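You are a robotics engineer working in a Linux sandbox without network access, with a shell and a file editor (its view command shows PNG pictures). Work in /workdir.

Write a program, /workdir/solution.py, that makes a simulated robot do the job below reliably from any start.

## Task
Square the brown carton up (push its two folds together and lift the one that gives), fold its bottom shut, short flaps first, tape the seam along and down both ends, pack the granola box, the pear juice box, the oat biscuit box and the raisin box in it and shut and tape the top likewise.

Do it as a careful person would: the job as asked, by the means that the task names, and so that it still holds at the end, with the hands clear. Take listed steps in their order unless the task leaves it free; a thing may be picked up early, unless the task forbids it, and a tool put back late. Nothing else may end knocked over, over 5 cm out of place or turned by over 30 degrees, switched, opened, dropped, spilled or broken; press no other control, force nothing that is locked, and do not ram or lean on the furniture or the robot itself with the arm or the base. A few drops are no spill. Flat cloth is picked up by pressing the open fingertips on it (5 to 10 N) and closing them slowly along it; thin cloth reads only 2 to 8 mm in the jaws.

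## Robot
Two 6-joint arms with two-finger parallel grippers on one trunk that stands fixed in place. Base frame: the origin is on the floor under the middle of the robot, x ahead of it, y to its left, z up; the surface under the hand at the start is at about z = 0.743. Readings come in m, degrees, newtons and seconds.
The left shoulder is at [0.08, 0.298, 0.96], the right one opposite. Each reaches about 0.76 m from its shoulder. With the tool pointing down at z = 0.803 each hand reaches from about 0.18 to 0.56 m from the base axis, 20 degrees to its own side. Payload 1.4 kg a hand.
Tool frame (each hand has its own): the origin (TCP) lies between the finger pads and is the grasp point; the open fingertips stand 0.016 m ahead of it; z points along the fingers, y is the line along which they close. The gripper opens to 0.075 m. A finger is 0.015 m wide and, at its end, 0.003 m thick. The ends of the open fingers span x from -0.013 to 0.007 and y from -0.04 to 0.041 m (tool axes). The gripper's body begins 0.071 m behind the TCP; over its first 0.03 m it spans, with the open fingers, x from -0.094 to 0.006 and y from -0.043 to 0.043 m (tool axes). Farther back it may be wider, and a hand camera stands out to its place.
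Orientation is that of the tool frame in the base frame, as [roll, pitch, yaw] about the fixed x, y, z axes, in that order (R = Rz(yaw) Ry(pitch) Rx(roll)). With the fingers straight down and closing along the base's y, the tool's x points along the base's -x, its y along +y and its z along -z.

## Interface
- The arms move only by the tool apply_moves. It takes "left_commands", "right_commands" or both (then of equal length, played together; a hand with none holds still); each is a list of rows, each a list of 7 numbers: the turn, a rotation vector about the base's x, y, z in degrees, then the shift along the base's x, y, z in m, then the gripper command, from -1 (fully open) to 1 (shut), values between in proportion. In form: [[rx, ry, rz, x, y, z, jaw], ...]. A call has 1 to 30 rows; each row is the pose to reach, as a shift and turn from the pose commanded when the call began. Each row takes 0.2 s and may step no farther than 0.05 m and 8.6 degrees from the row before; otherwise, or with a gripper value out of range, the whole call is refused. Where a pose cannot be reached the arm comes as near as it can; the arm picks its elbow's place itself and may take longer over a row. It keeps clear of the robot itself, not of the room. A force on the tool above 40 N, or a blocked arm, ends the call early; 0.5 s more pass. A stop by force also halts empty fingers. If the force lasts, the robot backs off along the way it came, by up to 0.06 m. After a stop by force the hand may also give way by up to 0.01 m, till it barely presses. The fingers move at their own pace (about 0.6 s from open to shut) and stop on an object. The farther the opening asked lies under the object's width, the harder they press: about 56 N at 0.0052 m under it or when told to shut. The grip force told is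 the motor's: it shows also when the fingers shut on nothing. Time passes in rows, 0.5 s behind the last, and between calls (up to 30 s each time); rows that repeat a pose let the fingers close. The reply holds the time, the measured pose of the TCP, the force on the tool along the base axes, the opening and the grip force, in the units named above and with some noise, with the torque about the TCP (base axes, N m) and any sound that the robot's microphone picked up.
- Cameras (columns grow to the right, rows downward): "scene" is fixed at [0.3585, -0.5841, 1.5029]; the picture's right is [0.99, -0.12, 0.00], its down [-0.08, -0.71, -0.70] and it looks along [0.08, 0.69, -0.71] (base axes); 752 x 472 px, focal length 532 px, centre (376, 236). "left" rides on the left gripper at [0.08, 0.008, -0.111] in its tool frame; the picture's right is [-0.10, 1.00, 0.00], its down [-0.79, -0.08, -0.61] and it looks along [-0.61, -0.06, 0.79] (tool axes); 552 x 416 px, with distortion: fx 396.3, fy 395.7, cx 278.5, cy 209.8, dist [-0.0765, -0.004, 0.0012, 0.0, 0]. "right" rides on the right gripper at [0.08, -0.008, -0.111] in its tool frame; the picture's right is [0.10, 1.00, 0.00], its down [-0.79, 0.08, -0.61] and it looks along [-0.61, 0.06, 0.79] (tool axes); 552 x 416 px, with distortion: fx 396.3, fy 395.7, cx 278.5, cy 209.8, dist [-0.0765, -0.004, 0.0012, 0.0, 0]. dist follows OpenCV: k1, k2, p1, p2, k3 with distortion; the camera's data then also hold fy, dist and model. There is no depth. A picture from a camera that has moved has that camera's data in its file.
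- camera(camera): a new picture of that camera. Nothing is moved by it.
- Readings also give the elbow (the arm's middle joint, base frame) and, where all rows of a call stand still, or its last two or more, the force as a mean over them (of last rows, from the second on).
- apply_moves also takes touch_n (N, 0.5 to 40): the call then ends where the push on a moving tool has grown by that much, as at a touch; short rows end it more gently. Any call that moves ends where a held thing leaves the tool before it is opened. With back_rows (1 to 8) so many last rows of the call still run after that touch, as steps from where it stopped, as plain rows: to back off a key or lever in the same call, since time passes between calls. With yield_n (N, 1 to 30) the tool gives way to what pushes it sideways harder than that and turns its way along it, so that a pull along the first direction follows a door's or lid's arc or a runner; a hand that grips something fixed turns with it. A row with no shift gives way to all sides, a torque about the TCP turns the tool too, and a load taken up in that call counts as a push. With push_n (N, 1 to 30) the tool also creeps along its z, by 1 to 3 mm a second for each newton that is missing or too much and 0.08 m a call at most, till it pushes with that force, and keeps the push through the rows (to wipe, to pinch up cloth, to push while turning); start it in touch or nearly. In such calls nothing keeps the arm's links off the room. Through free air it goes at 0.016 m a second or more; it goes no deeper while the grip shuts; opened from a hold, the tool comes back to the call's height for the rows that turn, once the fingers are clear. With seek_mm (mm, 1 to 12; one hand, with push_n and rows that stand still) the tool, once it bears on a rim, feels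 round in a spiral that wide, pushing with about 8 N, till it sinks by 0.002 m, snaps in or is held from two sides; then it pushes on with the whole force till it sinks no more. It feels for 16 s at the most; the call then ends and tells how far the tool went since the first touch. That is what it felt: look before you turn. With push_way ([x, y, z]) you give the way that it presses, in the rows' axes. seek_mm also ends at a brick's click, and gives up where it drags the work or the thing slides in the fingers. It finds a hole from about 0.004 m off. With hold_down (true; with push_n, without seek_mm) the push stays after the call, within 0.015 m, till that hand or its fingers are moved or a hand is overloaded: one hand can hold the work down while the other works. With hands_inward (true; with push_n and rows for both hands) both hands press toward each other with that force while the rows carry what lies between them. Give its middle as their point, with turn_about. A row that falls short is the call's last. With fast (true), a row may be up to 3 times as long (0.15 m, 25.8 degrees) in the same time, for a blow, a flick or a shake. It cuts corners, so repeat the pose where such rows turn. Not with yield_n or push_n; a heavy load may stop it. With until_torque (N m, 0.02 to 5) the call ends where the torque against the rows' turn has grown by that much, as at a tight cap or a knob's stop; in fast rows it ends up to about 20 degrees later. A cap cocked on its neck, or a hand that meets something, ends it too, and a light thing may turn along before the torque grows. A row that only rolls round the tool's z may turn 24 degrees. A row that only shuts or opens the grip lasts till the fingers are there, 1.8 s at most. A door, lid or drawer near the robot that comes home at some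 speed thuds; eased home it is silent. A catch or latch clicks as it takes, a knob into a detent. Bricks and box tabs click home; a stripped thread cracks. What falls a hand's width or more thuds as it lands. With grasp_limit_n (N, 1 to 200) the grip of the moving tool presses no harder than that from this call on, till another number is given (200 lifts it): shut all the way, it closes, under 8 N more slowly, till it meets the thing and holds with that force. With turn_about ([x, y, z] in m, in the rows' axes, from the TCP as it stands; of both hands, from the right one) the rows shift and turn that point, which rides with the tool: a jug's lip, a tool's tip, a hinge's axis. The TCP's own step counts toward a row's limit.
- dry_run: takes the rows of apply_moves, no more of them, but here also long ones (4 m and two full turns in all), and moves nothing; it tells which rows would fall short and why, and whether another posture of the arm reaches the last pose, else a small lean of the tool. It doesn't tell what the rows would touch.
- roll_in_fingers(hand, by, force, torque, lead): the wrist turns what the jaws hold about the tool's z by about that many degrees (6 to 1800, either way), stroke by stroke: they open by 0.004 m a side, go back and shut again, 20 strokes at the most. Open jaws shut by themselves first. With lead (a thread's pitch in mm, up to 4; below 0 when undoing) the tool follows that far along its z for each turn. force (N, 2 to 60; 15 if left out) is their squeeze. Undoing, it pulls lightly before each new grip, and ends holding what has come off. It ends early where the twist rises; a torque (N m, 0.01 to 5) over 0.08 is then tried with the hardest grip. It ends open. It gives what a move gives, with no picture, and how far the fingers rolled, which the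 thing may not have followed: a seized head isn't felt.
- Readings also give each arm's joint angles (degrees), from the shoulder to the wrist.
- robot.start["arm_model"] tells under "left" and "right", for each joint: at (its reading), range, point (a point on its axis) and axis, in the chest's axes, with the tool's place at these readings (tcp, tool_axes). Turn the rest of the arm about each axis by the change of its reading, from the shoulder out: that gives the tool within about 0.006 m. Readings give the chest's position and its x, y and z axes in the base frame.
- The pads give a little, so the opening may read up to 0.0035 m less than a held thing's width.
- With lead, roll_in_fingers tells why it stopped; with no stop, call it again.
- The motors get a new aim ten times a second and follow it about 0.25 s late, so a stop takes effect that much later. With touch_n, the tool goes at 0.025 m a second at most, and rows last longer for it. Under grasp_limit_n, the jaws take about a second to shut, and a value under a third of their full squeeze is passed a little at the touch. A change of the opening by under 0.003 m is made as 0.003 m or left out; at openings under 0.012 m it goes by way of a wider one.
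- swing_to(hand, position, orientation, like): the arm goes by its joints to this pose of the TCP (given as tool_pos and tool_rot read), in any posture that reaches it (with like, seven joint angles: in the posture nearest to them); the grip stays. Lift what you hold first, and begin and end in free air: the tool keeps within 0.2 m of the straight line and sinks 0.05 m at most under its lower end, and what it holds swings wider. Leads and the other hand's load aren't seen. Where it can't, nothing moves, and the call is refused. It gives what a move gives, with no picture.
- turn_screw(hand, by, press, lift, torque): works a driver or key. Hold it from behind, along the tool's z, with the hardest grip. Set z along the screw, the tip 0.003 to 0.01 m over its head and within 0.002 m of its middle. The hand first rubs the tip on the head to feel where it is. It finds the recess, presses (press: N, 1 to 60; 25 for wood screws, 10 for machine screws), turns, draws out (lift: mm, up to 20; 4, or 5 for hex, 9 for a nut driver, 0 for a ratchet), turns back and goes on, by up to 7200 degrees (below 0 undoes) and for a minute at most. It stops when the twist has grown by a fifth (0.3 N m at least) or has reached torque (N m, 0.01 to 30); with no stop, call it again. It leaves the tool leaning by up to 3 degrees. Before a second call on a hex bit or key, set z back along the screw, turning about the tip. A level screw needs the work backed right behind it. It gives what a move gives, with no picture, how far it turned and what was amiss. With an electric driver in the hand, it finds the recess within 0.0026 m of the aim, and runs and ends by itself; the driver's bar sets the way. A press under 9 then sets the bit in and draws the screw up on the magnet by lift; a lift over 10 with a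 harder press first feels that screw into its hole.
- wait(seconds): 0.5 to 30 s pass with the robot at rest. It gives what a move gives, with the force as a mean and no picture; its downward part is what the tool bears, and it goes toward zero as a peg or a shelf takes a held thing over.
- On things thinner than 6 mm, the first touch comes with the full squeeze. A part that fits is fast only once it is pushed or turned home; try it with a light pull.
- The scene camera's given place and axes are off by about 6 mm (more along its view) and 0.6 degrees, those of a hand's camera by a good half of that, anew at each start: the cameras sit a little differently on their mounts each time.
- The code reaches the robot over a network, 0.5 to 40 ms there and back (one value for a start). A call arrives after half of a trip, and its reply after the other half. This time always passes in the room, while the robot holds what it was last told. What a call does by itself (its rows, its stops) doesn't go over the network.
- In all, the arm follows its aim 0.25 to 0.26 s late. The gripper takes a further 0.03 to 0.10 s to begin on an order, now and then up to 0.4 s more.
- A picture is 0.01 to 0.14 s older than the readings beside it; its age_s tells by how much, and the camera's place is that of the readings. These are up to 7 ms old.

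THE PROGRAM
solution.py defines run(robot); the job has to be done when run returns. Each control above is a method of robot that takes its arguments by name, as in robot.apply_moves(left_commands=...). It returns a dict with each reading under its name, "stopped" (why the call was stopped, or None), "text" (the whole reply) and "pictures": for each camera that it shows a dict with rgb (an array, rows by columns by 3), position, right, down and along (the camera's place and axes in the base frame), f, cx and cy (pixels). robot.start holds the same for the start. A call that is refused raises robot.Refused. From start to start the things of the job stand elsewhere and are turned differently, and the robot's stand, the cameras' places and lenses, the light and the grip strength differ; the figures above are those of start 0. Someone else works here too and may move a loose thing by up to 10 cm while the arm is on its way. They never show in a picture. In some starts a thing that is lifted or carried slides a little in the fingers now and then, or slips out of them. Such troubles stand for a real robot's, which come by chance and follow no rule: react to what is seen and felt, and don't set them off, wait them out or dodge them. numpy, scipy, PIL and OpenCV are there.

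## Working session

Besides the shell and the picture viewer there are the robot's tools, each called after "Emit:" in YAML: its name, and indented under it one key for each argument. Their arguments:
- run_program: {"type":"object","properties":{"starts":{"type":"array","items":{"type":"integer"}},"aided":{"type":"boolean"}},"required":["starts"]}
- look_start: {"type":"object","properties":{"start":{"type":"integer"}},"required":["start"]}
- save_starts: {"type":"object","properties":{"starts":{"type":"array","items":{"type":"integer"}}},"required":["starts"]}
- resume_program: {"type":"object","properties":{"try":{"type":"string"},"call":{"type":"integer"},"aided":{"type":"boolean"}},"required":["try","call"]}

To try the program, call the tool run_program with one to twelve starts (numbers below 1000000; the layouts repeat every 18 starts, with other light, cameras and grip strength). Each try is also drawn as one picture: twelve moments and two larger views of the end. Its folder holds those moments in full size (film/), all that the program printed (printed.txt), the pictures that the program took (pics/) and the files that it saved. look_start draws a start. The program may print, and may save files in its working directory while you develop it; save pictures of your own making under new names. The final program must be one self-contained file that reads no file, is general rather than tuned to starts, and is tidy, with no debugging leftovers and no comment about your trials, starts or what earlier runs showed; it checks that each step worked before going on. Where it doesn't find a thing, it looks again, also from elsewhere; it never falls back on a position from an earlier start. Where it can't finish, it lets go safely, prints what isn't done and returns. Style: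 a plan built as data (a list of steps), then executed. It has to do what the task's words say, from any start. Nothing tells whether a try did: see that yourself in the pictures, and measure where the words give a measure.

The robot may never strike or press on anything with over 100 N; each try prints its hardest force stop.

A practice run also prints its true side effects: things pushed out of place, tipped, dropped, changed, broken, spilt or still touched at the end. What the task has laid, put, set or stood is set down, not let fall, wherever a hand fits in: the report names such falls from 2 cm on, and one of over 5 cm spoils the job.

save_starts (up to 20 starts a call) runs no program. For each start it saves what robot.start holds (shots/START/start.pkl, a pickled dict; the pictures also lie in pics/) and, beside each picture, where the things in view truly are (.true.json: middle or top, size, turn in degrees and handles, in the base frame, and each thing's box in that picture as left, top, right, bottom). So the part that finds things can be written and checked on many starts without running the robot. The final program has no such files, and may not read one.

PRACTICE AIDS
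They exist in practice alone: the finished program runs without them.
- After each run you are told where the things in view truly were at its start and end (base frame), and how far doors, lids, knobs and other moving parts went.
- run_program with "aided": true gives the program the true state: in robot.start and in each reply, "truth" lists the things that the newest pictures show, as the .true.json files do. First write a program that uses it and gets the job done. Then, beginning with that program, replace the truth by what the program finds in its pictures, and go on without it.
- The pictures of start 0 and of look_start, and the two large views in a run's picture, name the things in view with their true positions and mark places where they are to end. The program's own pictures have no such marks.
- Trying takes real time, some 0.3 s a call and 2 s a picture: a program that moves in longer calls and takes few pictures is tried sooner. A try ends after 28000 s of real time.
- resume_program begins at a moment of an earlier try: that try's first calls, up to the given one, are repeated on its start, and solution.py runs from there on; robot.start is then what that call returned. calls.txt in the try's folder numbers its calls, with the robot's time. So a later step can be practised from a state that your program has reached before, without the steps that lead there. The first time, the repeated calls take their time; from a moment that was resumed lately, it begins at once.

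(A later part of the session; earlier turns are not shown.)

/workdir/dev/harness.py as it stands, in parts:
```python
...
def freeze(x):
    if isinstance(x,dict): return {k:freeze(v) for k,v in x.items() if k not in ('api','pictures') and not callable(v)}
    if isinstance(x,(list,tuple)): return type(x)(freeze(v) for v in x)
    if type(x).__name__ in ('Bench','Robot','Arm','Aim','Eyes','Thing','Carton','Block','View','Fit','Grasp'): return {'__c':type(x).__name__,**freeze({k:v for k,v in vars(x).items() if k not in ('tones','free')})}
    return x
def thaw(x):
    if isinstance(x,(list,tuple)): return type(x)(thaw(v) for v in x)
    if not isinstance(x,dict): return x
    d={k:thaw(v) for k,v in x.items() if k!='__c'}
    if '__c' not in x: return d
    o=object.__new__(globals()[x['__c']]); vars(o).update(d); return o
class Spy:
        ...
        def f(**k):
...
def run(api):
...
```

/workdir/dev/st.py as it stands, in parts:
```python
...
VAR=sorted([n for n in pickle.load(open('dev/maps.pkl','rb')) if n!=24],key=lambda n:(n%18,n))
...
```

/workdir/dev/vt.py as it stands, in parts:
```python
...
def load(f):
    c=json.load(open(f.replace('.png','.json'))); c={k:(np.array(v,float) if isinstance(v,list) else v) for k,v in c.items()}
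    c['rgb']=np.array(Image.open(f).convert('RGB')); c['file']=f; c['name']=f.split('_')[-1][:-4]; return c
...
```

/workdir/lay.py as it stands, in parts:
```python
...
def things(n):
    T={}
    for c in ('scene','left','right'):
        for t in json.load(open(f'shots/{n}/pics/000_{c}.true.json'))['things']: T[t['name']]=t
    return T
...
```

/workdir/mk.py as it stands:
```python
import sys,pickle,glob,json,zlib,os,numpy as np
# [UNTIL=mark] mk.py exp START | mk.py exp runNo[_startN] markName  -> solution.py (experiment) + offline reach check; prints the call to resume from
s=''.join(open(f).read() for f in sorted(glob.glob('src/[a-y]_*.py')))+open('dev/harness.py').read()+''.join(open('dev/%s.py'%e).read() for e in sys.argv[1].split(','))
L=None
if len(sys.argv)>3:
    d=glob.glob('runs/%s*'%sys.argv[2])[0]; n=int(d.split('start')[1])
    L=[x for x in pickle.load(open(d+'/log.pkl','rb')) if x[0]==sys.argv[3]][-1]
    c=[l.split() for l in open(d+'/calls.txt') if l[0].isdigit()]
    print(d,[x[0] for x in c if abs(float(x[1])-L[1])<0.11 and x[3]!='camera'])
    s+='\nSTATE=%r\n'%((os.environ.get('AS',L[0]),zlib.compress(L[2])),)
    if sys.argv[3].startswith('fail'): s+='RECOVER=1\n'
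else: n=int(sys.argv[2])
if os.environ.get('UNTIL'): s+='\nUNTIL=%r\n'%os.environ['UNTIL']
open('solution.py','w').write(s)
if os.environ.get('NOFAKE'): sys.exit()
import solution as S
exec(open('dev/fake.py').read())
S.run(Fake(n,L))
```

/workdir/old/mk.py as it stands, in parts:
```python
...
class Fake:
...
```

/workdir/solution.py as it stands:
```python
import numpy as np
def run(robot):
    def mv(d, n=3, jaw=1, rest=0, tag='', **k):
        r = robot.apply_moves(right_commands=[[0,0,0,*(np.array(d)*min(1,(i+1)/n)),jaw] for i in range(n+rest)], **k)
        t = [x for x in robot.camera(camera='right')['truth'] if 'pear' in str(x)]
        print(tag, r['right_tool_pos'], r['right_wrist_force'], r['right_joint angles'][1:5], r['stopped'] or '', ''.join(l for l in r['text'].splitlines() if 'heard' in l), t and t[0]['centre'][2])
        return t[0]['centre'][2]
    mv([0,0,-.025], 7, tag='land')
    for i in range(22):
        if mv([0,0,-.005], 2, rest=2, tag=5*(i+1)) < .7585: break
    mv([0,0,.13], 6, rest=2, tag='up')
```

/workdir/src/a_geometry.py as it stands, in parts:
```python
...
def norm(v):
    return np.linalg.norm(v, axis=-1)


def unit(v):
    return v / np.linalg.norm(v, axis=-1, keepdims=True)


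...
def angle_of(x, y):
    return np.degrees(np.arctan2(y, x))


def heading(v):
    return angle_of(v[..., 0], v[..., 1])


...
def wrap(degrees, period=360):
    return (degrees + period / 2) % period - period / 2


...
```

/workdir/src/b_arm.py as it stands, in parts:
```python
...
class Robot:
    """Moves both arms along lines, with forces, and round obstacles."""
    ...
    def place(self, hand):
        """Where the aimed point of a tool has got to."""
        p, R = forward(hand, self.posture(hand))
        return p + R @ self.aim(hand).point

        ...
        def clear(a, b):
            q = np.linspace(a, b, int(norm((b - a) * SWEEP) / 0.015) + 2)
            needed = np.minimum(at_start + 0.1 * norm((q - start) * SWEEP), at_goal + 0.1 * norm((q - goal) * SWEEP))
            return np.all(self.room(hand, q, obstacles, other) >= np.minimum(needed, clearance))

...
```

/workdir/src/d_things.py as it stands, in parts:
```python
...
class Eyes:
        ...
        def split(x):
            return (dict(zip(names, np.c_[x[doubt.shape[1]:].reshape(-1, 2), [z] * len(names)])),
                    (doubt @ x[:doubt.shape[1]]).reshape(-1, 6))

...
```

View /workdir/v/a.png

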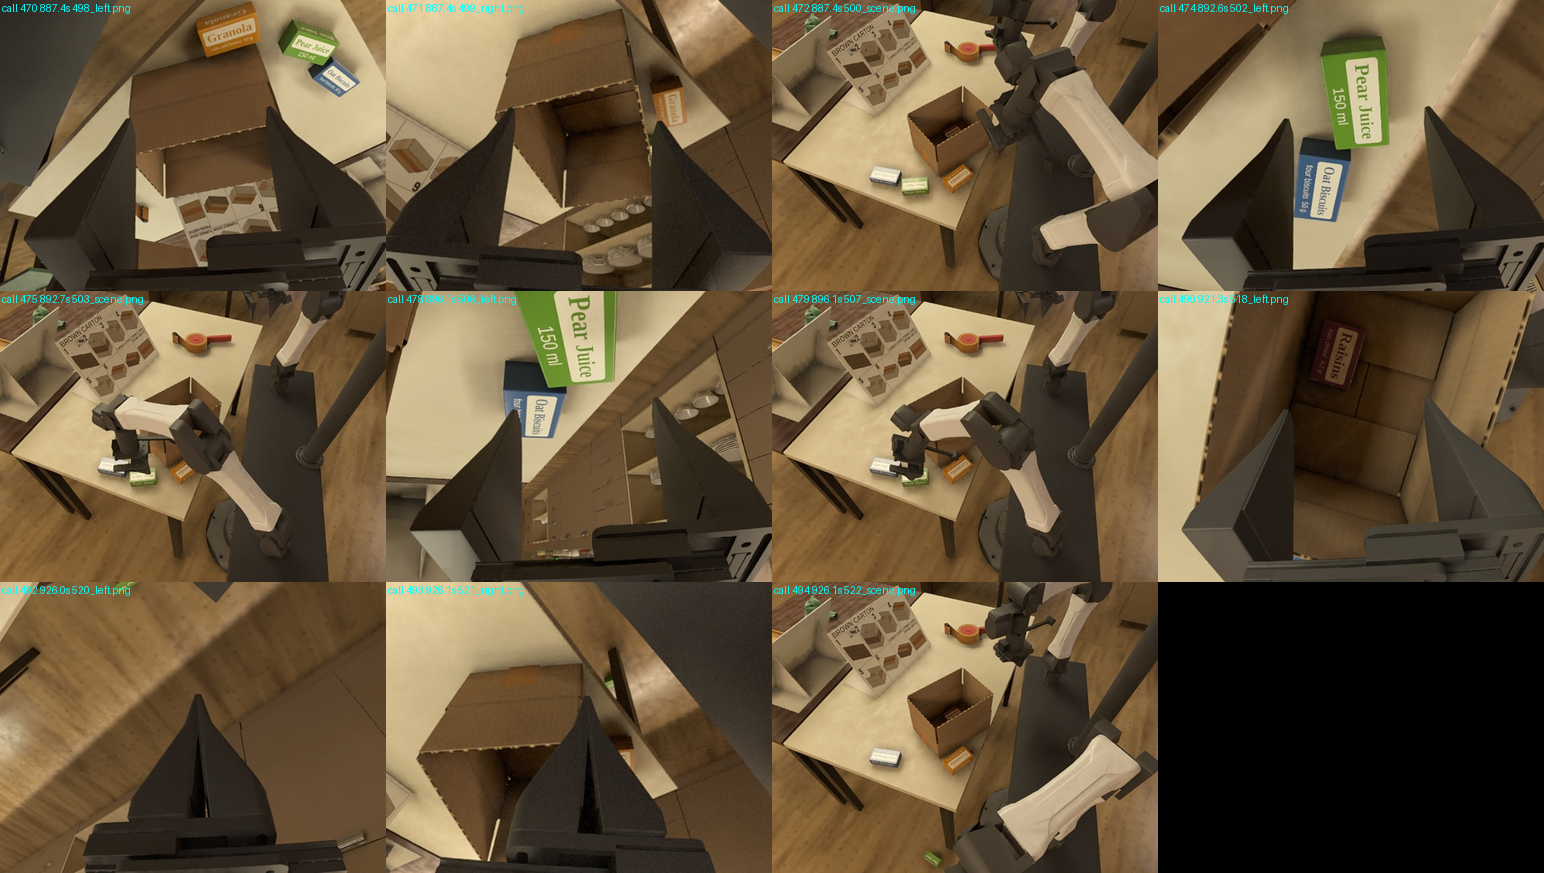

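```bash
cd /workdir && cat src/f_bench.py src/m_station.py; grep -n "drag(\|drag_aim\|move_box\|drags_for" src/*.py
```

```text
# ---------------------------------------------------------------- the bench: what is where

NOMINAL_TABLE = 0.74
CAMERAS = ('left', 'right', 'scene')
# The stops of a look round: where the left and the right arm point, and how far the wrists are bent down.
TOUR = [(50, 45, 85), (20, 15, 85), (-10, -20, 85), (-35, -55, 85), (-60, -85, 85), (35, -120, 86),
        (15, -55, 62), (-20, -10, 62), (-42, 30, 85)]


class Bench:
    """The robot, its eyes and what they have found."""

    def __init__(self, api):
        self.robot, self.eyes = Robot(api), Eyes()
        self.things, self.table, self.carton, self.gun_home = {}, None, None, None
        self.z = NOMINAL_TABLE
        self.last_seen = None                      # the carton as the latest pictures showed it
        self.held = {}                             # for a thing in the jaws: the hand and its grasp
        self.strip_laid = False                    # whether a strip of tape is on and has yet to be looked over
        self.packed = {}                           # the boxes in the carton, in the carton's axes

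    def imagined(self, *boxes):
        """A copy to try things out on, with no boxes on the table but those given."""
        bench = copy.copy(self)
        bench.robot = copy.copy(self.robot)
        bench.robot.arms = {hand: copy.copy(arm) for hand, arm in self.robot.arms.items()}
        bench.things = {thing.name: thing for thing in (*self.things.values(), *boxes)
                        if thing.name not in BOXES or any(thing is box for box in boxes)}
        return bench

    def loose_boxes(self):
        return sorted((self.things[name] for name in BOXES if name in self.things),
                      key=lambda box: norm(box.place - ARM_BASE['left']))

    def from_edge(self, points):
        """How far inside the table's outline points lie."""
        return np.min(self.table.size[:2] / 2 - np.abs((points - self.table.centre) @ self.table.R)[..., :2], axis=-1)

    def free_round(self, carton, on_table=True):
        """How far a carton stays from the things on the table and from toppling off it."""
        feet = carton.place + turned(Rz(carton.yaw), direction(np.arange(0, 360, 90)) * vec(0.07, carton.half_extent()[1], 0))
        return min(self.from_edge(feet).min() + 0.01 if on_table else 1.0,
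                   distance_to(self.surroundings()[1:], carton.outline() + 0.02 * UP).min())

    def surroundings(self, *without):
        """Blocks for the table and the things on it, apart from the carton."""
        top = Block(vec(0.5, 0, self.z - 0.25), np.eye(3), vec(3, 3, 0.5), touchable=True)
        return [top] + [block for name, thing in self.things.items() if name not in without for block in thing.blocks()]

    def obstacles(self, *without):
        carton = self.carton.blocks() if self.carton else []
        return self.surroundings(*without) + [replace(block, touchable=False) for block in carton]

    def view(self, camera):
        robot = self.robot
        balls = [np.c_[arm.balls(arm.q)[:2]] for hand, arm in robot.arms.items() if hand != camera]
        hand = (inverse(camera, *robot.reading(camera))[0], robot.opening(camera)) if camera in SIDE else ()
        view = View(camera, robot.picture(camera), np.vstack(balls), *hand)
        view.tones -= self.eyes.white[camera]
        self.eyes.adjust(view)
        return view

    def lookout(self, hand, target, aside=0.0):
        """A pose high above the table from which a hand's camera sees the target past its fingers."""
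        azimuth = heading(target - ARM_BASE[hand]) + aside
        arm = self.robot.arms[hand]
        aims = arm.aim_at(really(hand, vec(azimuth, -15, np.arange(72, 114, 3), 85, 0, 0), arm.offsets))
        sight = unit(target - aims.p - aims.R @ CAMERA)
        return aims[np.argmax(np.sum(sight * (aims.R @ vec(-0.48, 0, 0.88)), axis=-1))]

    def resting(self, hand):
        return self.lookout(hand, vec(0.3, 0.65 * SIDE[hand], self.z))

    def tour(self, obstacles):
        """Pictures of the whole table, each time from slightly different places."""
        robot, views, aside = self.robot, [], self.robot.random.uniform(-5, 5)
        for stop, (*azimuths, wrist) in enumerate(TOUR):
            robot.travel(obstacles, 0.0, **{hand: robot.arms[hand].aim_at(vec(azimuth + aside, -8, 103, wrist, 0, 0))
                                            for hand, azimuth in zip(SIDE, azimuths)})
            views += [self.view(camera) for camera in (SIDE if stop % 4 else CAMERAS)]
        return views

    def survey(self):
        """Look the whole table over, and learn how the cameras and the hands are off."""
        self.eyes = Eyes()
        things, self.table = self.eyes.survey(self.tour(self.obstacles()), self.z)
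        missing = [name for name in (FLAT, GUN, *BOXES) if name not in things]
        if missing:
            raise Failed(f'not found: {", ".join(missing)}')
        flat = things.pop(FLAT)
        self.things, self.z, self.gun_home = things, flat.place[2], things[GUN]
        self.carton = self.last_seen = Carton(flat.place, wrap(flat.yaw + 90))
        for hand, arm in self.robot.arms.items():
            arm.offsets = self.eyes.faults[hand][6:]
            arm.start_from(arm.command.p, arm.command.R)

    def fit_carton(self, views, guess, doubt):
        if not guess.flat:
            return guess.fitted(views, doubt, self.eyes.doubt(views))
        (flat,), fit = self.eyes.fit_things(views, [Thing(FLAT, guess.place, guess.yaw - 90)], doubt[:2])
        return replace(guess, place=flat.place, yaw=flat.yaw + 90), fit

    def glance(self, doubt, guesses=None, flaps=()):
        """Find the carton in pictures taken from where the hands are; the flaps named may stand at any angle."""
        def best(attempts, credit=1.0):
            for attempt in attempts:
                carton, fit = self.fit_carton(views, *attempt)
                results.append((credit * fit.evidence * fit.support, carton, fit))
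            return max(results, key=lambda result: result[0])[1:]

        views, results = [self.view(camera) for camera in CAMERAS], []
        guesses = (guesses or [self.carton]) + ([] if self.last_seen.tip == self.carton.tip else [self.last_seen])
        carton, fit = best((guess, doubt) for guess in guesses)
        for reach, guess in itertools.product((0.07, 0.15), {guess.tip: guess for guess in guesses[::-1]}.values()):
            if fit.support < (0.62 if carton.flat else 0.5):
                carton, fit = best((replace(guess.moved(reach * vec(x, y, 0)), yaw=guess.yaw + 20 * turn), (0.025, 10, *doubt[2:]))
                                   for x, y, turn in itertools.product((-1, 0, 1), repeat=3))
        for name in flaps:
            carton, fit = best([(carton.folded(**{name: angle}), (0.004, 1, 1, 5)) for angle in np.arange(-15.0, 91, 15)], 0.96)
        if fit.support < 0.38:
            raise Failed('the carton does not look as expected')
        self.carton = self.last_seen = replace(carton, place=carton.place * LEVEL + self.z * UP)
        for view, error in zip(views, fit.errors):
            view.correct(error)
        return views, fit

    def look(self, doubt=(0.02, 6, 2, 6), guesses=None, flaps=()):
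        """Draw both hands back and find the carton."""
        self.robot.travel(self.obstacles(), FULL_OPENING, **{hand: self.lookout(hand, self.carton.centre) for hand in SIDE})
        return self.glance(doubt, guesses, flaps)

    def spot(self, name, views):
        """Whether a thing is found in some pictures."""
        known = self.things[name]
        for view in views:
            view.ignore(self.carton.panels()[:0 if self.carton.flat else None])
        thing = self.eyes.locate(views, known, self.z)
        if thing:
            self.things[name] = replace(thing, place=thing.place * LEVEL + self.z * UP,
                                        yaw=known.yaw + wrap(thing.yaw - known.yaw, 360 if name == GUN else 180))
        return thing is not None

    def search(self, name):
        """Whether a thing is found anywhere on the table."""
        self.things[name] = replace(self.things[name], tumbled=True)
        return self.spot(name, self.tour(self.obstacles(name)))


# ---------------------------------------------------------------- making room for a piece of work

SEARCHED = (-5, 4.1), (-5, 6.1), (-3, 3.1)         # how many steps in x, y and yaw a station may lie from the usual one


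def choose_station(bench, usual, room_for, stuck, step=1.0):
    """Where a piece of work is best done, and a test for whether a box hinders it there.

    usual is the (x, y, yaw) that suits the arms; room_for(bench, carton) gives the room that the work has to spare;
    stuck names the boxes for which there is no other place.
    """
    carton, bare = bench.carton, bench.imagined(*(bench.things[name] for name in stuck))

    def hinders(station, spare, box, *others):
        gaps = [distance_to(box.blocks(), carton.toward(station, k, k).outline() + 0.02 * UP).min() for k in np.linspace(0, 1, 5)]
        return (min(gaps) < min(0.02, gaps[0] - 0.002)
                or room_for(bench.imagined(box, *others), station) < min(0.8 * spare, 0.012))

    options = [(0.08 + math.hypot(x, y) + (abs(turn) + turn ** 2 / 10) / 400,
                replace(carton, place=vec(usual[0] + x, usual[1] + y, bench.z), yaw=usual[2] + turn))
               for x, y, turn in vec(*combinations(*(np.arange(*span, step) for span in SEARCHED))) * (0.03, 0.04, 10)]
    least, best = math.inf, None
    for cost, station in [(0.0, carton)] + sorted(options, key=lambda option: option[0]):
        if cost > least or (free := bare.free_round(station) + 0.01 * (station is carton)) < 0.012:
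            continue
        spare = room_for(bare, station)
        cost += 2500 * max(0.0, 0.018 - spare) ** 2 + 10 * max(0.0, 0.02 - free)
        if spare > 0 and cost < least:
            test = functools.partial(hinders, station, spare)
            cost += 100 * max(0.0, HOLDABLE - two_tip_hold(bare, [station], 90)[0]) * (station is not carton)
            cost += sum(0.4 if box.name in stuck else 0.07 for box in filter(test, bench.loose_boxes()))
            if cost < least:
                least, best = cost, (station, test)
    if least > 0.7 and step == 1:
        return choose_station(bench, usual, room_for, stuck, 0.5)
    if best is None:
        raise Cramped('there is no place on the table for this work')
    return best


def clear_station(bench, usual, room_for, stuck=()):
    """Choose where to do a piece of work, and clear away the boxes that hinder it there.

    Boxes on the right go at once, while the carton is flat: later it would shut them off from the left hand.
    """
    def harmless(box):
        return box.name in stuck or not hinders(box, *staying)

    def also_on_the_left(box):
        return box.place[1] > 0.07 and not hinders(box, *staying)

    (station, hinders), staying = choose_station(bench, usual, room_for, stuck), []
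    for name in [box.name for box in sorted(bench.loose_boxes(), key=hinders)]:
        wishes = [also_on_the_left] * bench.carton.flat + [harmless]
        if not any(suits(bench.things[name]) or move_box(bench, name, suits) for suits in wishes):
            return clear_station(bench, usual, room_for, (*stuck, name))
        staying.append(bench.things[name])
    return station


def bring_carton(bench, usual, room_for):
    """Bring the carton to where a piece of work can be done."""
    station = clear_station(bench, usual, room_for)
    wanted = min(0.005, room_for(bench, station) / 2)
    for shifts in itertools.count():
        near = miss_between(bench.carton, station) < 0.03
        if room_for(bench, bench.carton) > (0.0 if shifts > 3 else wanted if near else 0.012) and (near or shifts):
            return
        if shifts > 4:
            raise Cramped('the carton does not get to where there is room')
        (carry_by_flap if bench.carton.shears else shift_carton)(bench, station)
src/k_tape.py:137:            merit, aim = drag_aim(bench, 'right', gun, shift)
src/k_tape.py:139:                drag(bench, replace(gun, place=gun.place + shift), 'right', aim, 8)
src/l_boxes.py:29:def drag_aim(bench, hand, thing, shift):
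src/l_boxes.py:43:def drags_for(bench, box):
src/l_boxes.py:55:            merit, aim = drag_aim(bench, hand, box, shift)
src/l_boxes.py:61:def drag(bench, goal, hand, aim, press=5):
src/l_boxes.py:106:def move_box(bench, name, suits):
src/l_boxes.py:115:        drags = drags_for(bench, box)
src/l_boxes.py:121:        drag(bench, *chosen)
src/m_station.py:57:        if not any(suits(bench.things[name]) or move_box(bench, name, suits) for suits in wishes):
src/n_pack.py:154:        if not any(move_box(bench, name, best_grasp) for name in inside):
src/n_pack.py:156:            move_box(bench, bench.loose_boxes()[0].name, lambda moved: moved.place[1] > 0.14)
```

```bash
cd /workdir && cat dev/st.py dev/fake.py dev/p.py; cat dev/harness.py | head -80
```

```text
import pickle,glob,solution as S
from solution import *
exec(open('dev/fake.py').read())
def state(run,name):
    d=glob.glob('runs/%s*'%run)[0]; n=int(d.split('start')[1]); L=[x for x in pickle.load(open(d+'/log.pkl','rb')) if x[0]==name][-1]
    f=Fake(n,L); B=Bench(f); St,T=pickle.loads(L[2]); old=thaw(St)
    for h in SIDE: vars(B.robot.arms[h]).update(vars(old.robot.arms[h]))
    vars(old.eyes).setdefault('faults',B.eyes.faults); del old.robot; vars(B).update(vars(old)); f.prepare(B); return B,T
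exec(open('dev/draw.py').read())
VAR=sorted([n for n in pickle.load(open('dev/maps.pkl','rb')) if n!=24],key=lambda n:(n%18,n))
def fresh(n):
    f=Fake(n); B=Bench(Spy(f)); B.robot.api.bot=B.robot; f.prepare(B); B.survey(); return B
class Fake:
    Refused=KeyError; offsets=[[0]*6]*2
    def __init__(s,n,L=None):
        s.n=n; s.L=L; s.d=pickle.load(open(f'shots/{n if n<108 else n%18}/start.pkl','rb')); s.d['text']='time_s\nheard: rip'
        if L: s.d=dict(pickle.loads(L[2])[0]['robot']['reply'],pictures=s.d['pictures'],text='time_s\nheard: rip')
        s.start=dict(s.d)
    def prepare(s,B):
        s.B=B
        def survey():
            th,tab,_=pickle.load(open('dev/maps.pkl','rb'))[s.n]; B.table=S.Block(**tab); B.things={k:S.Thing(k,*v) for k,v in th.items()}
            f=B.things.pop(S.FLAT); B.z=f.place[2]; B.carton=B.last_seen=S.Carton(f.place,S.wrap(f.yaw+90)); B.gun_home=B.things.get(S.GUN)
            for a,o in zip(B.robot.arms.values(),s.offsets): a.offsets=S.vec(*o); a.start_from(a.command.p,a.command.R)
            B.look()
        B.survey=survey; S.tape_contrast=lambda c,v,m: np.ones(len(m)); S.Roller.sight=lambda r: r.bench.robot.move(right=r.at(*S.IN_SIGHT))
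        B.spot=lambda *a: True; B.view=lambda *a: None
    def apply_moves(s,**k):
        for h in S.SIDE:
            if h+'_commands' in k:
                a=s.B.robot.arms[h]; p,R=S.forward(h,a.q-S.misreading(h,a.q,a.offsets)); s.d[h+'_tool_pos']=p; s.d[h+'_tool_rot']=S.Rotation.from_matrix(R).as_euler('xyz',degrees=True); p=S.forward(h,a.q)[0]
                w=[0.0217 if n==S.GUN else t.size[1]-0.003 for n,t in s.B.things.items() if t.blocks()[0].distance(p)<0.005]
                s.d[h+'_opening']=a.opening or (s.d[h+'_opening'] if a.weight else w[0] if w else 0.0027); n=len(k[h+'_commands'])
        s.d['time_s']=round(s.d['time_s']+0.2*n+0.5,1)
        return dict(s.d)
    def camera(s,**k): return dict(s.d)
    wait=swing_to=camera

# ---- experiment harness
import os as _os, pickle as _pk, io as _io, contextlib as _cl, traceback as _tb, time as _time, zlib as _zl
np.set_printoptions(precision=3, suppress=True, linewidth=170)
def freeze(x):
    if isinstance(x,dict): return {k:freeze(v) for k,v in x.items() if k not in ('api','pictures') and not callable(v)}
    if isinstance(x,(list,tuple)): return type(x)(freeze(v) for v in x)
    if type(x).__name__ in ('Bench','Robot','Arm','Aim','Eyes','Thing','Carton','Block','View','Fit','Grasp'): return {'__c':type(x).__name__,**freeze({k:v for k,v in vars(x).items() if k not in ('tones','free')})}
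    return x
def thaw(x):
    if isinstance(x,(list,tuple)): return type(x)(thaw(v) for v in x)
    if not isinstance(x,dict): return x
    d={k:thaw(v) for k,v in x.items() if k!='__c'}
    if '__c' not in x: return d
    o=object.__new__(globals()[x['__c']]); vars(o).update(d); return o
class Spy:
    """logs calls, keeps truth"""
    def __init__(s,api):
        s.api=api; s.Refused=api.Refused; s.start=api.start; s.T={}; s.fresh={}; s.now={}; s.log=[]; s.bot=None; s.verbose=False; s.pics=[]; s.looks=[]; s.fake=type(api).__name__=='Fake'
        if 'left_tool_pos' not in s.start: s.start=api.wait(seconds=0.5)
        s.note(s.start); s.t=s.start['time_s']
    def note(s,r):
        s.fresh={x['name']:x for x in r.get('truth') or []}; s.T.update(s.fresh)
    def camera(s,**k):
        r=s.api.camera(**k); s.note(r); s.now.update(s.fresh); s.pics.append([k['camera'],s.t,dict(s.fresh)]); return r
    def __getattr__(s,n):
        def f(**k):
            try: r=getattr(s.api,n)(**k)
            except s.Refused as e: print('   !! %.1f'%s.t,n,'REFUSED',k.get('hand'),str(e)[:200]); raise
            s.t=r.get('time_s',s.t); s.now={}
            ex=[l for l in r['text'].split('\n') if not l.startswith(('left_','right_','chest','time_s','left joints','right joints','stops so far'))]
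            if ex and 'heard: rip' not in ex[0]: print('   !! %.1f'%s.t,n,ex)
            if n=='apply_moves' and s.verbose and not s.fake:
                for h in SIDE:
                    if h+'_commands' in k:
                        a=s.bot.arms[h]; s.bot.reply=r; p=s.bot.place(h)
                        print('  t=%.1f'%s.t,h[0],p,'err',((p-a.aim.p)*1000).round(),'F',np.round(r[h+'_wrist_force']),'op',r[h+'_opening'])
            return r
        return f
def mark(B,name):
    a=B.robot.api; a.log.append((name,a.t,_pk.dumps((freeze(B),a.T)))); print('== mark',name,a.t,'cpu %.0f'%(_time.process_time()-_T0))
def truth_of(T,c):
    """true centre (xy), yaw, skew near the believed carton c"""
    g=lambda n:T.get('brown carton'+n); P=lambda n:vec(*g(n)['centre']); o={}
    for a,b in (('',' back wall'),(' left wall',' right wall')):
        if g(a) and g(b): o['p']=(P(a)+P(b))/2
    for n in (' left wall',' right wall'):
        if g(n) and 'now' in g(n): o['wall']=g(n)['now']
    if g(' back wall') and 'wall' not in o: o['wall']=180-g(' back wall')['now']
    for n in (' front top flap',' back top flap',' front bottom flap',' back bottom flap'):
        if g(n) and 'axis' in g(n): o['yaw']=c.yaw+wrap(heading(vec(*g(n)['axis']))-90-c.yaw,180)
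    if 'p' not in o and 'yaw' in o:
        for n in (' left wall',' right wall'):
            if g(n): d=direction(o['yaw']+90); o['p']=P(n)-d*np.sign((P(n)-c.centre)@d)*0.12
    return o
def flaps_of(T): return ' '.join('%s=%g'%(''.join(w[0] for w in n.split()[2:4]),round(t['now'])) for n,t in sorted(T.items()) if 'now' in t and abs(t['now'])>1.5 and 'flap' in n)
def report(B,fit=None):
    a=B.robot.api; c=B.carton; o=truth_of(a.now,c)
    print('   %s#%d t=%.0f'%('see' if fit else 'peek',len(a.pics),a.t),*((c.place[:2],'yaw %.0f skew %.0f'%(c.yaw,c.skew),' '.join('%s%.0f'%(k[0],v) for k,v in c.flaps.items()),'sup %.2f/%d'%(fit.support,fit.evidence)) if fit else ()),
          '| err',((c.centre-o['p'])*1000).round() if 'p' in o else '?','%.0f'%(c.yaw-o['yaw']) if 'yaw' in o else '?','wall',o.get('wall'),flaps_of(a.now))
def peek(B,*cams):
    if B.robot.api.fake: return
    for c in cams or ('scene',): B.view(c)
    report(B)
_view=Bench.view
def _v(B,camera):
    v=_view(B,camera); a=B.robot.api; a.pics[-1].append(dict(op=B.robot.opening(camera) if camera in SIDE else 0,balls=v.balls,white=B.eyes.white[camera].copy(),error=v.error_from(B.eyes.faults[camera]),faults=B.eyes.faults[camera],read=v.read,carton=freeze(B.carton),things=freeze(B.things))); return v
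Bench.view=_v
_glance=Bench.glance
def _g(B,*a,**k):
    api=B.robot.api
    if api.fake: return [],Fit(0,np.zeros((3,6)),1,100)
    api.looks.append((len(api.pics),freeze((B.carton,a,k)))); fit=None
    try: views,fit=_glance(B,*a,**k)
    finally: report(B,fit)
    return views,fit
Bench.glance=_g
def errs_of(B,only=None):
    T=B.robot.api.T; o=[]
    for n,t in B.things.items():
```

```bash
cd /workdir && sed -n 1,110p src/d_things.py; sed -n 120,150p src/k_tape.py; grep -n "def slips" -A12 src/*.py; grep -n "def slant" -A8 src/*.py
```

```text
# ---------------------------------------------------------------- the things and how they look

LENGTH, WIDTH, HEIGHT, FLAP = 0.244, 0.174, 0.101, 0.085     # the carton, between its creases
CARD = 0.0035
TABLE_SIZE = vec(0.7, 1.2, 0.2)
FLAT, GUN, LEAFLET = 'flat carton', 'tape gun', 'leaflet'
BOXES = ['granola box', 'pear juice box', 'oat biscuit box', 'raisin box']
SIZE = {'granola box': vec(0.095, 0.055, 0.036), 'pear juice box': vec(0.09, 0.05, 0.036),
        'oat biscuit box': vec(0.10, 0.052, 0.03), 'raisin box': vec(0.07, 0.048, 0.024),
        FLAT: vec(0.41, 0.27, 0.013), GUN: vec(0.307, 0.125, 0.058), LEAFLET: vec(0.42, 0.193, 0.265)}
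STANCES = (0, 1, 2), (0, 2, 1), (1, 2, 0)                    # the order of a box's sizes when flat, on its side and on its end
# Parts of the gun as it lies on its side: x runs from the handle to the head, y toward the roll.
HANDLE, HANDLE_SIZE = vec(-0.09, -0.0185, 0.029), vec(0.125, 0.022, 0.026)
ROLL, ROLL_RADIUS, HUB_RADIUS = vec(0.032, 0.0075, 0.029), 0.055, 0.037
ROLLER, ROLLER_RADIUS = vec(0.141, -0.05, 0.029), 0.0125
PLATE = vec((-39, 68, 149, 141, 99, -40), (26, 28, -44, -54, -44, -33), 0) / 1000       # the corners of its underside
# Lowest and highest tones, measured from the tone of the table.
COLOUR = {'table': [(-0.45, -0.06, -0.075), (0.3, 0.075, 0.1)],
          'card': [(-1.9, 0.08, 0.05), (0.0, 0.36, 0.5)],
          FLAT: [(-0.85, 0.11, 0.12), (-0.1, 0.27, 0.38)],
          GUN: [(-2, 0.29, -0.16), (0.3, 2, 0.15)],
          'granola box': [(-2, 0.2, 0.66), (0.3, 0.6, 2)],
          'pear juice box': [(-2, -1, 0.1), (0.3, -0.16, 2)],
          'oat biscuit box': [(-2, -1, -1), (0.3, -0.15, -0.32)],
          'raisin box': [(-2, 0.22, -1.2), (0.3, 1.2, -0.24)]}
SHADED_COLOUR = {'granola box': [(-2.6, 0.4, 0.45), (0.3, 0.9, 2)],
                 'pear juice box': [(-2.6, -1, 0.17), (0.3, -0.03, 2)],
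                 'oat biscuit box': [(-2.5, -1, -1), (0.3, 0.03, -0.15)],
                 'raisin box': [(-2.4, 0.38, -1.2), (0.3, 1.2, -0.05)]}


def looks_like(name, tones, colours=COLOUR):
    low, high = colours[name]
    return np.all((tones > low) & (tones < high), axis=-1)


def cuboid(block):
    """The top and the four sides of a block."""
    x, y, z = (block.R * block.size).T
    low = block.centre - (x + y + z) / 2
    return np.array([panel(low + z, x, y), panel(low, x, z), panel(low, y, z), panel(low + y, x, z), panel(low + x, y, z)])


def rim(corners):
    """A level outline, made of narrow panels; its corners go anticlockwise."""
    sides = np.roll(corners, -1, axis=0) - corners
    return np.array([panel(corner, side, 0.0005 * np.cross(UP, unit(side))) for corner, side in zip(corners, sides)])


@dataclass
class Thing:
    """Something that lies on the table; place is the middle of its underside."""
    name: str
    place: np.ndarray
    yaw: float
    stance: tuple = STANCES[0]
    tumbled: bool = False         # whether it may have come to rest on another face
    face: int = 1                 # -1 for a gun that lies upside down

    @property
    def size(self):
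        return SIZE[self.name].take(self.stance)

    def at(self, local):
        return self.place + turned(Rz(self.yaw), local * vec(1, self.face, 1))

    def blocks(self):
        R = Rz(self.yaw)
        if self.name == GUN:
            return [Block(self.at(HANDLE), R, HANDLE_SIZE), Block(self.at(ROLL), R, vec(0.1, 0.1, 0.058)),
                    Block(self.at(ROLLER + vec(-0.025, 0.015, 0)), R, vec(0.075, 0.055, 0.058))]
        if self.name == LEAFLET:
            return [Block(self.at(vec(0, -0.02, 0.13)), R @ Rx(-30), vec(0.42, 0.01, 0.305)),
                    Block(self.at(vec(0, 0.04, 0.07)), R, vec(0.36, 0.11, 0.14))]
        return [Block(self.at(UP * self.size / 2), R, self.size)]

    def panels(self):
        if self.name == FLAT:
            return self.at(np.array([panel(vec(-0.205, -0.132, 0.007), vec(0.166, 0, 0.005), 0.264 * EY),
                                     panel(vec(-0.033, -0.1355, 0.013), 0.236 * EX, 0.271 * EY)]))
        if self.name == LEAFLET:
            return self.at(panel(vec(-0.21, -0.0965, 0.003), 0.42 * EX, vec(0, 0.153, 0.26)))[None]
        if self.name == GUN:
            circles = [ROLL + 0.025 * UP + 1.01 * r * direction(np.arange(0, 360, 22.5)) for r in (ROLL_RADIUS, HUB_RADIUS)]
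            outlines = circles if self.face > 0 else [PLATE + self.size * UP]
            return np.concatenate([cuboid(self.blocks()[0]), *(rim(self.at(corners)) for corners in outlines)])
        return cuboid(self.blocks()[0])

    def covers(self, points, margin=0.0):
        """Which points of the plan lie on the thing's coloured parts."""
        local = ((points - self.place) @ Rz(self.yaw))[..., :2] * (1, self.face)
        if self.name == GUN:
            hub = (norm(local - ROLL[:2]) < HUB_RADIUS + margin) & ((self.face > 0) | (local[..., 1] > PLATE[0, 1]))
            return hub | np.all(np.abs(local - HANDLE[:2]) < HANDLE_SIZE[:2] / 2 + 0.005 + margin, axis=-1)
        return np.all(np.abs(local) < self.size[:2] / 2 + margin, axis=-1)


CELL = 0.005
GRID = np.stack(np.meshgrid(np.arange(-0.25, 1.2, CELL), np.arange(-1.0, 0.9, CELL), 0.0, indexing='ij'), axis=-1)[:, :, 0]


def top_view(views, name, z):
    """For each cell of the plan at height z, the share of the views that see a colour there, and their number."""
    cells = GRID + z * UP
    votes, count = np.zeros((2, *GRID.shape[:2]), np.float32)
    for view in views:
        shown = view.shows(cells)
        votes += shown * looks_like(name, sample(view.tones, view.project(cells)))
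        count += shown
    others = bench.surroundings(GUN)[1:] + [bench.carton.footprint()]
    return np.minimum(distance_to(others, parts) - 0.06, bench.from_edge(parts) - 0.01).min(axis=0)


def gun_in_reach(bench):
    return ease_of(bench, 'right', bench.things[GUN], CARRYING).max() > 0.004


def draw_gun_near(bench):
    """While the gun's handle is out of reach, slide it nearer with fingertips on its roll, as far as that can be done."""
    for _ in range(5):
        if gun_in_reach(bench):
            return
        gun, shifts = bench.things[GUN], 0.07 * direction(np.arange(0, 360, 15))
        guns = replace(gun, place=gun.place + shifts)
        ease = np.max([ease_of(bench, 'right', guns, grasp) for grasp in CARRYING], axis=0)
        for shift in shifts[np.argsort(-np.minimum(ease, room_round_gun(bench, guns)))][:8]:
            merit, aim = drag_aim(bench, 'right', gun, shift)
            if merit:
                drag(bench, replace(gun, place=gun.place + shift), 'right', aim, 8)
                break


def move_gun(bench, guns, merit):
    """Carry the gun to the best of many poses, among those that one grasp can bring it to."""
    draw_gun_near(bench)
    if not gun_in_reach(bench):
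        raise Cramped('the tape gun is out of reach')
    spare = np.array([np.minimum(now, ease_of(bench, 'right', guns, grasp) if now > 0 else np.zeros(len(merit)))
                      for now, grasp in zip(ease_of(bench, 'right', bench.things[GUN], CARRYING), CARRYING)])
    score = np.where(spare > 0.003, merit + np.minimum(spare, 0.014) - np.abs(GUN_LEAN - 10)[:, None] / 20000, -np.inf)
src/g_shift.py:9:def slips(aims):
src/g_shift.py-10-    """Which fingertips would meet the card with their narrow side, which does not grip."""
src/g_shift.py-11-    return np.abs(aims.R[..., 0] @ unit(aims.force)) > 0.2
src/g_shift.py-12-
src/g_shift.py-13-
src/g_shift.py-14-def side_of(carton, bearing, aside):
src/g_shift.py-15-    """Where a fingertip meets the side of the carton that faces a bearing, and which way it pushes."""
src/g_shift.py-16-    height = 0.0 if carton.flat else carton.centre[2] - carton.place[2] + 0.02 * abs(cos(carton.tip))
src/g_shift.py-17-    spot = Rz(bearing) @ vec(1, aside, 0) * (carton if carton.flat else replace(carton, skew=0.0)).half_extent()
src/g_shift.py-18-    return carton.place + Rz(carton.yaw) @ spot + height * UP, -direction(carton.yaw + bearing)
src/g_shift.py-19-
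src/g_shift.py-20-
src/g_shift.py-21-def two_tip_hold(bench, path, bearing, aside=0.0):
src/a_geometry.py:84:def slant(azimuth, dip, roll=0):
src/a_geometry.py-85-    """The axes of a tool that points along an azimuth and dips below the horizon."""
src/a_geometry.py-86-    return Rz(azimuth) @ Ry(90 + dip) @ Rz(roll)
src/a_geometry.py-87-
src/a_geometry.py-88-
src/a_geometry.py-89-def turned(R, v):
src/a_geometry.py-90-    return (R @ v[..., None])[..., 0]
src/a_geometry.py-91-
src/a_geometry.py-92-
```

```bash
cd /workdir; NOFAKE=1 python3 mk.py p 14 && cat > dev/cases.py <<'E'
# python3 dev/cases.py [variants]: Fake runs; saves the bench at each drag / loaded travel to /tmp/cases/N.pkl
import sys,os,io,contextlib,re,multiprocessing as mp
os.environ['V']='100000'; os.environ['OMP_NUM_THREADS']=os.environ['OPENBLAS_NUM_THREADS']='1'
exec(open('dev/st.py').read())
os.makedirs('/tmp/cases',exist_ok=True)
C=[]; CUR={}
_d=S.drag
def d(bench,goal,hand,aim,*a,**k):
    C.append(('drag',pickle.dumps(freeze((bench,goal,hand,aim))))); return _d(bench,goal,hand,aim,*a,**k)
S.drag=d
_r=S.Robot.route
def r(self,hand,goal,obstacles,other,*a,**k):
    w=_r(self,hand,goal,obstacles,other,*a,**k)
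    if self.arms[hand].weight and not a and not k: C.append(('route',pickle.dumps(freeze((CUR['f'].B,hand,goal,obstacles,other,w)))))
    return w
S.Robot.route=r
def one(n):
    C.clear(); f=io.StringIO(); CUR['f']=Fake(n)
    with contextlib.redirect_stdout(f): S.run(CUR['f'])
    o=f.getvalue(); open('/tmp/fake%d.txt'%n,'w').write(o); L=o.split('\n'); pickle.dump(C,open('/tmp/cases/%d.pkl'%n,'wb'))
    bad=[l[:70] for l in L if l and not l.startswith((' ','==','{'))]
    return '%3d %s sh %d pk %d dr %d | %s'%(n,L[-3][8:],o.count('> plan_shift'),o.count('> pick_up'),o.count('> drag'),' ; '.join(dict.fromkeys(bad))[:150])
with mp.Pool(2) as p:
    for x in p.imap(one,list(map(int,sys.argv[1:])) or VAR): print(x,flush=True)
E
python3 -c "
exec(open('dev/st.py').read()); print(VAR)"; nohup python3 dev/cases.py > /tmp/cases_before.txt 2>&1 &
sleep 420; cat /tmp/cases_before.txt
```

```text
[0, 36, 216, 1, 19, 37, 217, 2, 38, 92, 218, 3, 21, 219, 4, 58, 220, 5, 23, 41, 221, 6, 222, 7, 25, 43, 223, 8, 44, 224, 9, 45, 225, 10, 226, 1144, 11, 29, 209, 12, 13, 2011, 3073, 14, 50, 212, 15, 51, 213, 16, 106, 214, 2050, 17, 53, 89, 215]
  0 end 985.8 cpu 25 sh 6 pk 9 dr 0 | 
 36 end 984.3 cpu 25 sh 6 pk 9 dr 0 | 
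216 end 985.6 cpu 24 sh 6 pk 9 dr 0 | 
  1 end 988.8 cpu 29 sh 6 pk 10 dr 0 | 
 19 end 1013.1 cpu 29 sh 6 pk 10 dr 0 | 
 37 end 1058.1 cpu 34 sh 8 pk 10 dr 0 | pack a box: the carton was in the way of a box
217 end 1071.5 cpu 34 sh 6 pk 11 dr 1 | 
  2 end 1068.1 cpu 28 sh 5 pk 12 dr 1 | 
 38 end 1087.4 cpu 29 sh 5 pk 12 dr 2 | 
 92 end 1052.6 cpu 27 sh 5 pk 11 dr 2 | 
218 end 1107.1 cpu 28 sh 5 pk 13 dr 2 | 
  3 end 1130.5 cpu 61 sh 7 pk 9 dr 3 | 
 21 end 1019.1 cpu 29 sh 6 pk 11 dr 0 | 
219 end 1140.7 cpu 42 sh 6 pk 11 dr 3 | 
  4 end 1119.5 cpu 37 sh 7 pk 11 dr 2 | 
 58 end 1026.7 cpu 30 sh 6 pk 10 dr 1 | 
220 end 1112.4 cpu 35 sh 7 pk 11 dr 2 | 
  5 end 1026.2 cpu 28 sh 6 pk 9 dr 1 | 
 23 end 1103.1 cpu 30 sh 6 pk 9 dr 2 | 
 41 end 1111.3 cpu 31 sh 6 pk 9 dr 2 | 
221 end 1017.8 cpu 29 sh 6 pk 9 dr 1 | 
  6 end 1021.1 cpu 28 sh 6 pk 11 dr 0 | 
222 end 1023.9 cpu 30 sh 6 pk 11 dr 0 | 
  7 end 1107.8 cpu 47 sh 7 pk 10 dr 2 | 
 25 end 1076.6 cpu 31 sh 6 pk 11 dr 1 | 
```

```bash
cd /workdir; while pgrep -f dev/cases.py >/dev/null; do sleep 5; done; tail -32 /tmp/cases_before.txt | cut -c1-150; rm -rf /tmp/cases0; cp -r /tmp/cases /tmp/cases0; cat > dev/t.py <<'E'
exec(open('dev/st.py').read())
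for n in VAR:
    for kind,x in pickle.load(open('/tmp/cases0/%d.pkl'%n,'rb')):
        if kind=='drag':
            B,goal,hand,aim=thaw(pickle.loads(x)); t=B.things[goal.name]; sh=goal.place-t.place; out=(t.place-ARM_BASE[hand])*LEVEL
            if t.name!=GUN: print(n,t.name[:4],hand[0],t.place[:2].round(2),'r %.2f dip %.0f len %.2f dir %.0f'%(norm(out),90-angle_of(-aim.R[2,2],aim.R[:,2]@unit(out)),norm(sh),wrap(heading(sh)-heading(out))),'flat' if B.carton.flat else 'pk%d'%len(B.packed) if B.carton.based else 'mid')
E
python3 -c "exec(open('dev/t.py').read())"
```

```text
 43 end 1065.0 cpu 33 sh 7 pk 10 dr 1 | 
223 end 1087.9 cpu 32 sh 6 pk 11 dr 2 | 
  8 end 1041.6 cpu 28 sh 6 pk 10 dr 1 | 
 44 end 1063.1 cpu 28 sh 6 pk 11 dr 1 | 
224 end 1039.2 cpu 28 sh 6 pk 10 dr 1 | 
  9 end 1063.2 cpu 31 sh 7 pk 10 dr 1 | 
 45 end 1026.7 cpu 29 sh 7 pk 10 dr 0 | 
225 end 1021.4 cpu 31 sh 8 pk 9 dr 0 | 
 10 end 937.8 cpu 30 sh 6 pk 7 dr 0 | 
226 end 1309.6 cpu 89 sh 10 pk 14 dr 2 | 
1144 end 1009.5 cpu 27 sh 6 pk 9 dr 1 | 
 11 end 1197.8 cpu 156 sh 10 pk 11 dr 2 | 
 29 end 1040.5 cpu 24 sh 5 pk 9 dr 3 | 
209 end 1224.7 cpu 174 sh 10 pk 9 dr 4 | 
 12 end 987.9 cpu 26 sh 6 pk 10 dr 0 | 
 13 end 981.7 cpu 28 sh 6 pk 9 dr 0 | 
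2011 end 1231.2 cpu 83 sh 10 pk 12 dr 2 | pack a box: the carton was in the way of a box
3073 end 1402.9 cpu 193 sh 13 pk 9 dr 9 | pack a box: the carton was in the way of a box
 14 end 1018.2 cpu 27 sh 5 pk 10 dr 1 | 
 50 end 1025.5 cpu 27 sh 5 pk 10 dr 1 | 
212 end 1023.3 cpu 27 sh 5 pk 10 dr 1 | 
 15 end 1172.4 cpu 74 sh 8 pk 8 dr 4 | pack a box: the carton was in the way of a box
 51 end 1210.2 cpu 74 sh 8 pk 10 dr 4 | pack a box: the carton was in the way of a box
213 end 1190.8 cpu 72 sh 8 pk 9 dr 4 | pack a box: the carton was in the way of a box
 16 end 1185.6 cpu 36 sh 5 pk 13 dr 4 | 
106 end 947.6 cpu 25 sh 5 pk 9 dr 0 | 
214 end 952.4 cpu 23 sh 5 pk 9 dr 0 | 
2050 end 988.7 cpu 32 sh 6 pk 9 dr 0 | 
 17 end 1006.9 cpu 28 sh 6 pk 10 dr 0 | 
 53 end 1001.7 cpu 27 sh 6 pk 10 dr 0 | 
 89 end 1116.5 cpu 49 sh 7 pk 13 dr 1 | pack a box: the carton was in the way of a box
215 end 1070.8 cpu 45 sh 6 pk 12 dr 1 | 
217 pear l [0.28 0.15] r 0.26 dip 80 len 0.04 dir 35 pk3
2 rais l [0.62 0.15] r 0.58 dip 60 len 0.04 dir 155 pk2
38 oat  l [0.63 0.03] r 0.63 dip 60 len 0.04 dir 165 flat
38 rais l [0.62 0.15] r 0.58 dip 60 len 0.04 dir 155 pk2
92 oat  l [0.68 0.02] r 0.68 dip 40 len 0.08 dir -176 flat
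92 rais l [0.67 0.14] r 0.63 dip 60 len 0.12 dir 155 pk3
218 oat  l [0.63 0.03] r 0.63 dip 60 len 0.04 dir 165 flat
218 rais l [0.62 0.14] r 0.58 dip 60 len 0.04 dir 156 pk2
3 oat  r [ 0.65 -0.1 ] r 0.62 dip 50 len 0.20 dir 81 flat
3 rais l [0.57 0.01] r 0.59 dip 40 len 0.12 dir 29 pk0
3 rais l [0.7  0.01] r 0.70 dip 42 len 0.08 dir 145 pk3
219 oat  r [ 0.65 -0.09] r 0.62 dip 60 len 0.12 dir 81 flat
219 rais r [ 0.54 -0.1 ] r 0.52 dip 80 len 0.04 dir 57 flat
219 rais l [0.57 0.09] r 0.56 dip 81 len 0.08 dir 162 pk2
4 rais l [0.65 0.05] r 0.64 dip 60 len 0.16 dir 123 flat
4 rais l [0.62 0.2 ] r 0.57 dip 60 len 0.08 dir 170 pk3
58 rais l [0.58 0.17] r 0.54 dip 80 len 0.04 dir 154 pk3
220 rais l [0.65 0.05] r 0.64 dip 60 len 0.16 dir 123 flat
220 rais l [0.62 0.21] r 0.57 dip 60 len 0.08 dir -170 pk3
5 oat  l [0.62 0.12] r 0.59 dip 62 len 0.12 dir 138 pk3
23 oat  l [ 0.69 -0.05] r 0.72 dip 35 len 0.20 dir 109 flat
23 oat  l [0.72 0.15] r 0.68 dip 32 len 0.20 dir -167 pk3
41 oat  l [ 0.69 -0.05] r 0.72 dip 35 len 0.20 dir 109 flat
41 oat  l [0.73 0.15] r 0.68 dip 32 len 0.20 dir -167 pk3
221 oat  l [0.62 0.12] r 0.59 dip 62 len 0.12 dir 138 pk3
7 pear l [0.17 0.44] r 0.18 dip 120 len 0.12 dir 49 pk2
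25 rais l [0.75 0.07] r 0.72 dip 35 len 0.08 dir 139 flat
43 rais l [0.75 0.07] r 0.72 dip 35 len 0.08 dir 139 flat
223 oat  l [0.61 0.05] r 0.61 dip 60 len 0.04 dir 145 flat
223 rais l [0.75 0.07] r 0.72 dip 35 len 0.08 dir 139 flat
8 oat  l [0.6  0.14] r 0.57 dip 81 len 0.08 dir 116 pk2
44 oat  l [0.6  0.14] r 0.56 dip 81 len 0.08 dir 136 pk2
224 oat  l [0.6  0.14] r 0.57 dip 81 len 0.08 dir 116 pk2
9 pear l [0.24 0.34] r 0.18 dip 100 len 0.04 dir -13 pk3
226 rais r [ 0.67 -0.04] r 0.67 dip 50 len 0.16 dir 157 flat
1144 rais l [0.7  0.24] r 0.64 dip 50 len 0.12 dir 146 pk3
11 oat  r [ 0.63 -0.07] r 0.62 dip 60 len 0.04 dir 138 flat
11 gran l [0.69 0.02] r 0.69 dip 40 len 0.08 dir 124 flat
29 gran l [0.63 0.22] r 0.57 dip 60 len 0.04 dir 108 pk2
209 oat  r [ 0.63 -0.07] r 0.61 dip 60 len 0.04 dir 118 flat
209 gran l [0.69 0.02] r 0.69 dip 40 len 0.08 dir 144 flat
209 rais l [0.49 0.17] r 0.45 dip 80 len 0.08 dir -43 flat
209 gran l [0.65 0.09] r 0.63 dip 62 len 0.16 dir 160 pk3
2011 pear l [0.72 0.05] r 0.70 dip 40 len 0.16 dir 141 flat
2011 oat  r [ 0.48 -0.03] r 0.50 dip 60 len 0.16 dir -33 flat
3073 pear l [0.65 0.04] r 0.64 dip 60 len 0.08 dir 144 flat
3073 oat  r [ 0.41 -0.04] r 0.44 dip 80 len 0.16 dir -76 flat
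3073 oat  r [ 0.53 -0.14] r 0.50 dip 81 len 0.08 dir 2 mid
3073 pear l [0.61 0.11] r 0.58 dip 62 len 0.16 dir 159 pk2
3073 oat  r [ 0.61 -0.12] r 0.58 dip 62 len 0.04 dir 21 pk3
3073 oat  r [ 0.64 -0.09] r 0.62 dip 62 len 0.04 dir -140 pk3
3073 oat  r [ 0.62 -0.12] r 0.59 dip 62 len 0.04 dir 43 pk3
3073 oat  r [ 0.64 -0.09] r 0.62 dip 62 len 0.04 dir -140 pk3
3073 oat  r [ 0.62 -0.12] r 0.59 dip 60 len 0.04 dir 103 pk3
14 oat  l [0.61 0.2 ] r 0.56 dip 60 len 0.08 dir 130 pk3
50 oat  l [0.61 0.21] r 0.56 dip 60 len 0.08 dir 130 pk3
212 oat  l [0.61 0.21] r 0.56 dip 60 len 0.08 dir 150 pk3
15 rais l [0.62 0.02] r 0.63 dip 60 len 0.12 dir 127 flat
15 oat  l [ 0.45 -0.04] r 0.52 dip 60 len 0.20 dir 61 flat
15 rais l [0.6  0.13] r 0.57 dip 62 len 0.08 dir 137 pk2
15 oat  l [0.64 0.03] r 0.64 dip 60 len 0.16 dir 145 pk3
51 rais l [0.62 0.02] r 0.63 dip 60 len 0.12 dir 127 flat
51 oat  l [ 0.45 -0.04] r 0.52 dip 60 len 0.20 dir 61 flat
51 rais l [0.6  0.13] r 0.56 dip 62 len 0.12 dir 157 pk2
51 oat  l [0.64 0.03] r 0.64 dip 60 len 0.12 dir 165 pk3
213 rais l [0.62 0.01] r 0.63 dip 60 len 0.12 dir 127 flat
213 oat  l [ 0.45 -0.04] r 0.52 dip 60 len 0.20 dir 62 flat
213 rais l [0.6  0.13] r 0.56 dip 62 len 0.08 dir 157 pk2
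213 oat  l [0.64 0.02] r 0.64 dip 60 len 0.16 dir 146 pk3
16 rais r [ 0.59 -0.11] r 0.56 dip 60 len 0.04 dir 80 flat
16 oat  l [0.38 0.19] r 0.33 dip 60 len 0.04 dir -81 pk0
89 rais l [ 0.64 -0.01] r 0.66 dip 50 len 0.08 dir 168 flat
215 rais r [ 0.64 -0.01] r 0.65 dip 60 len 0.08 dir 114 flat
```

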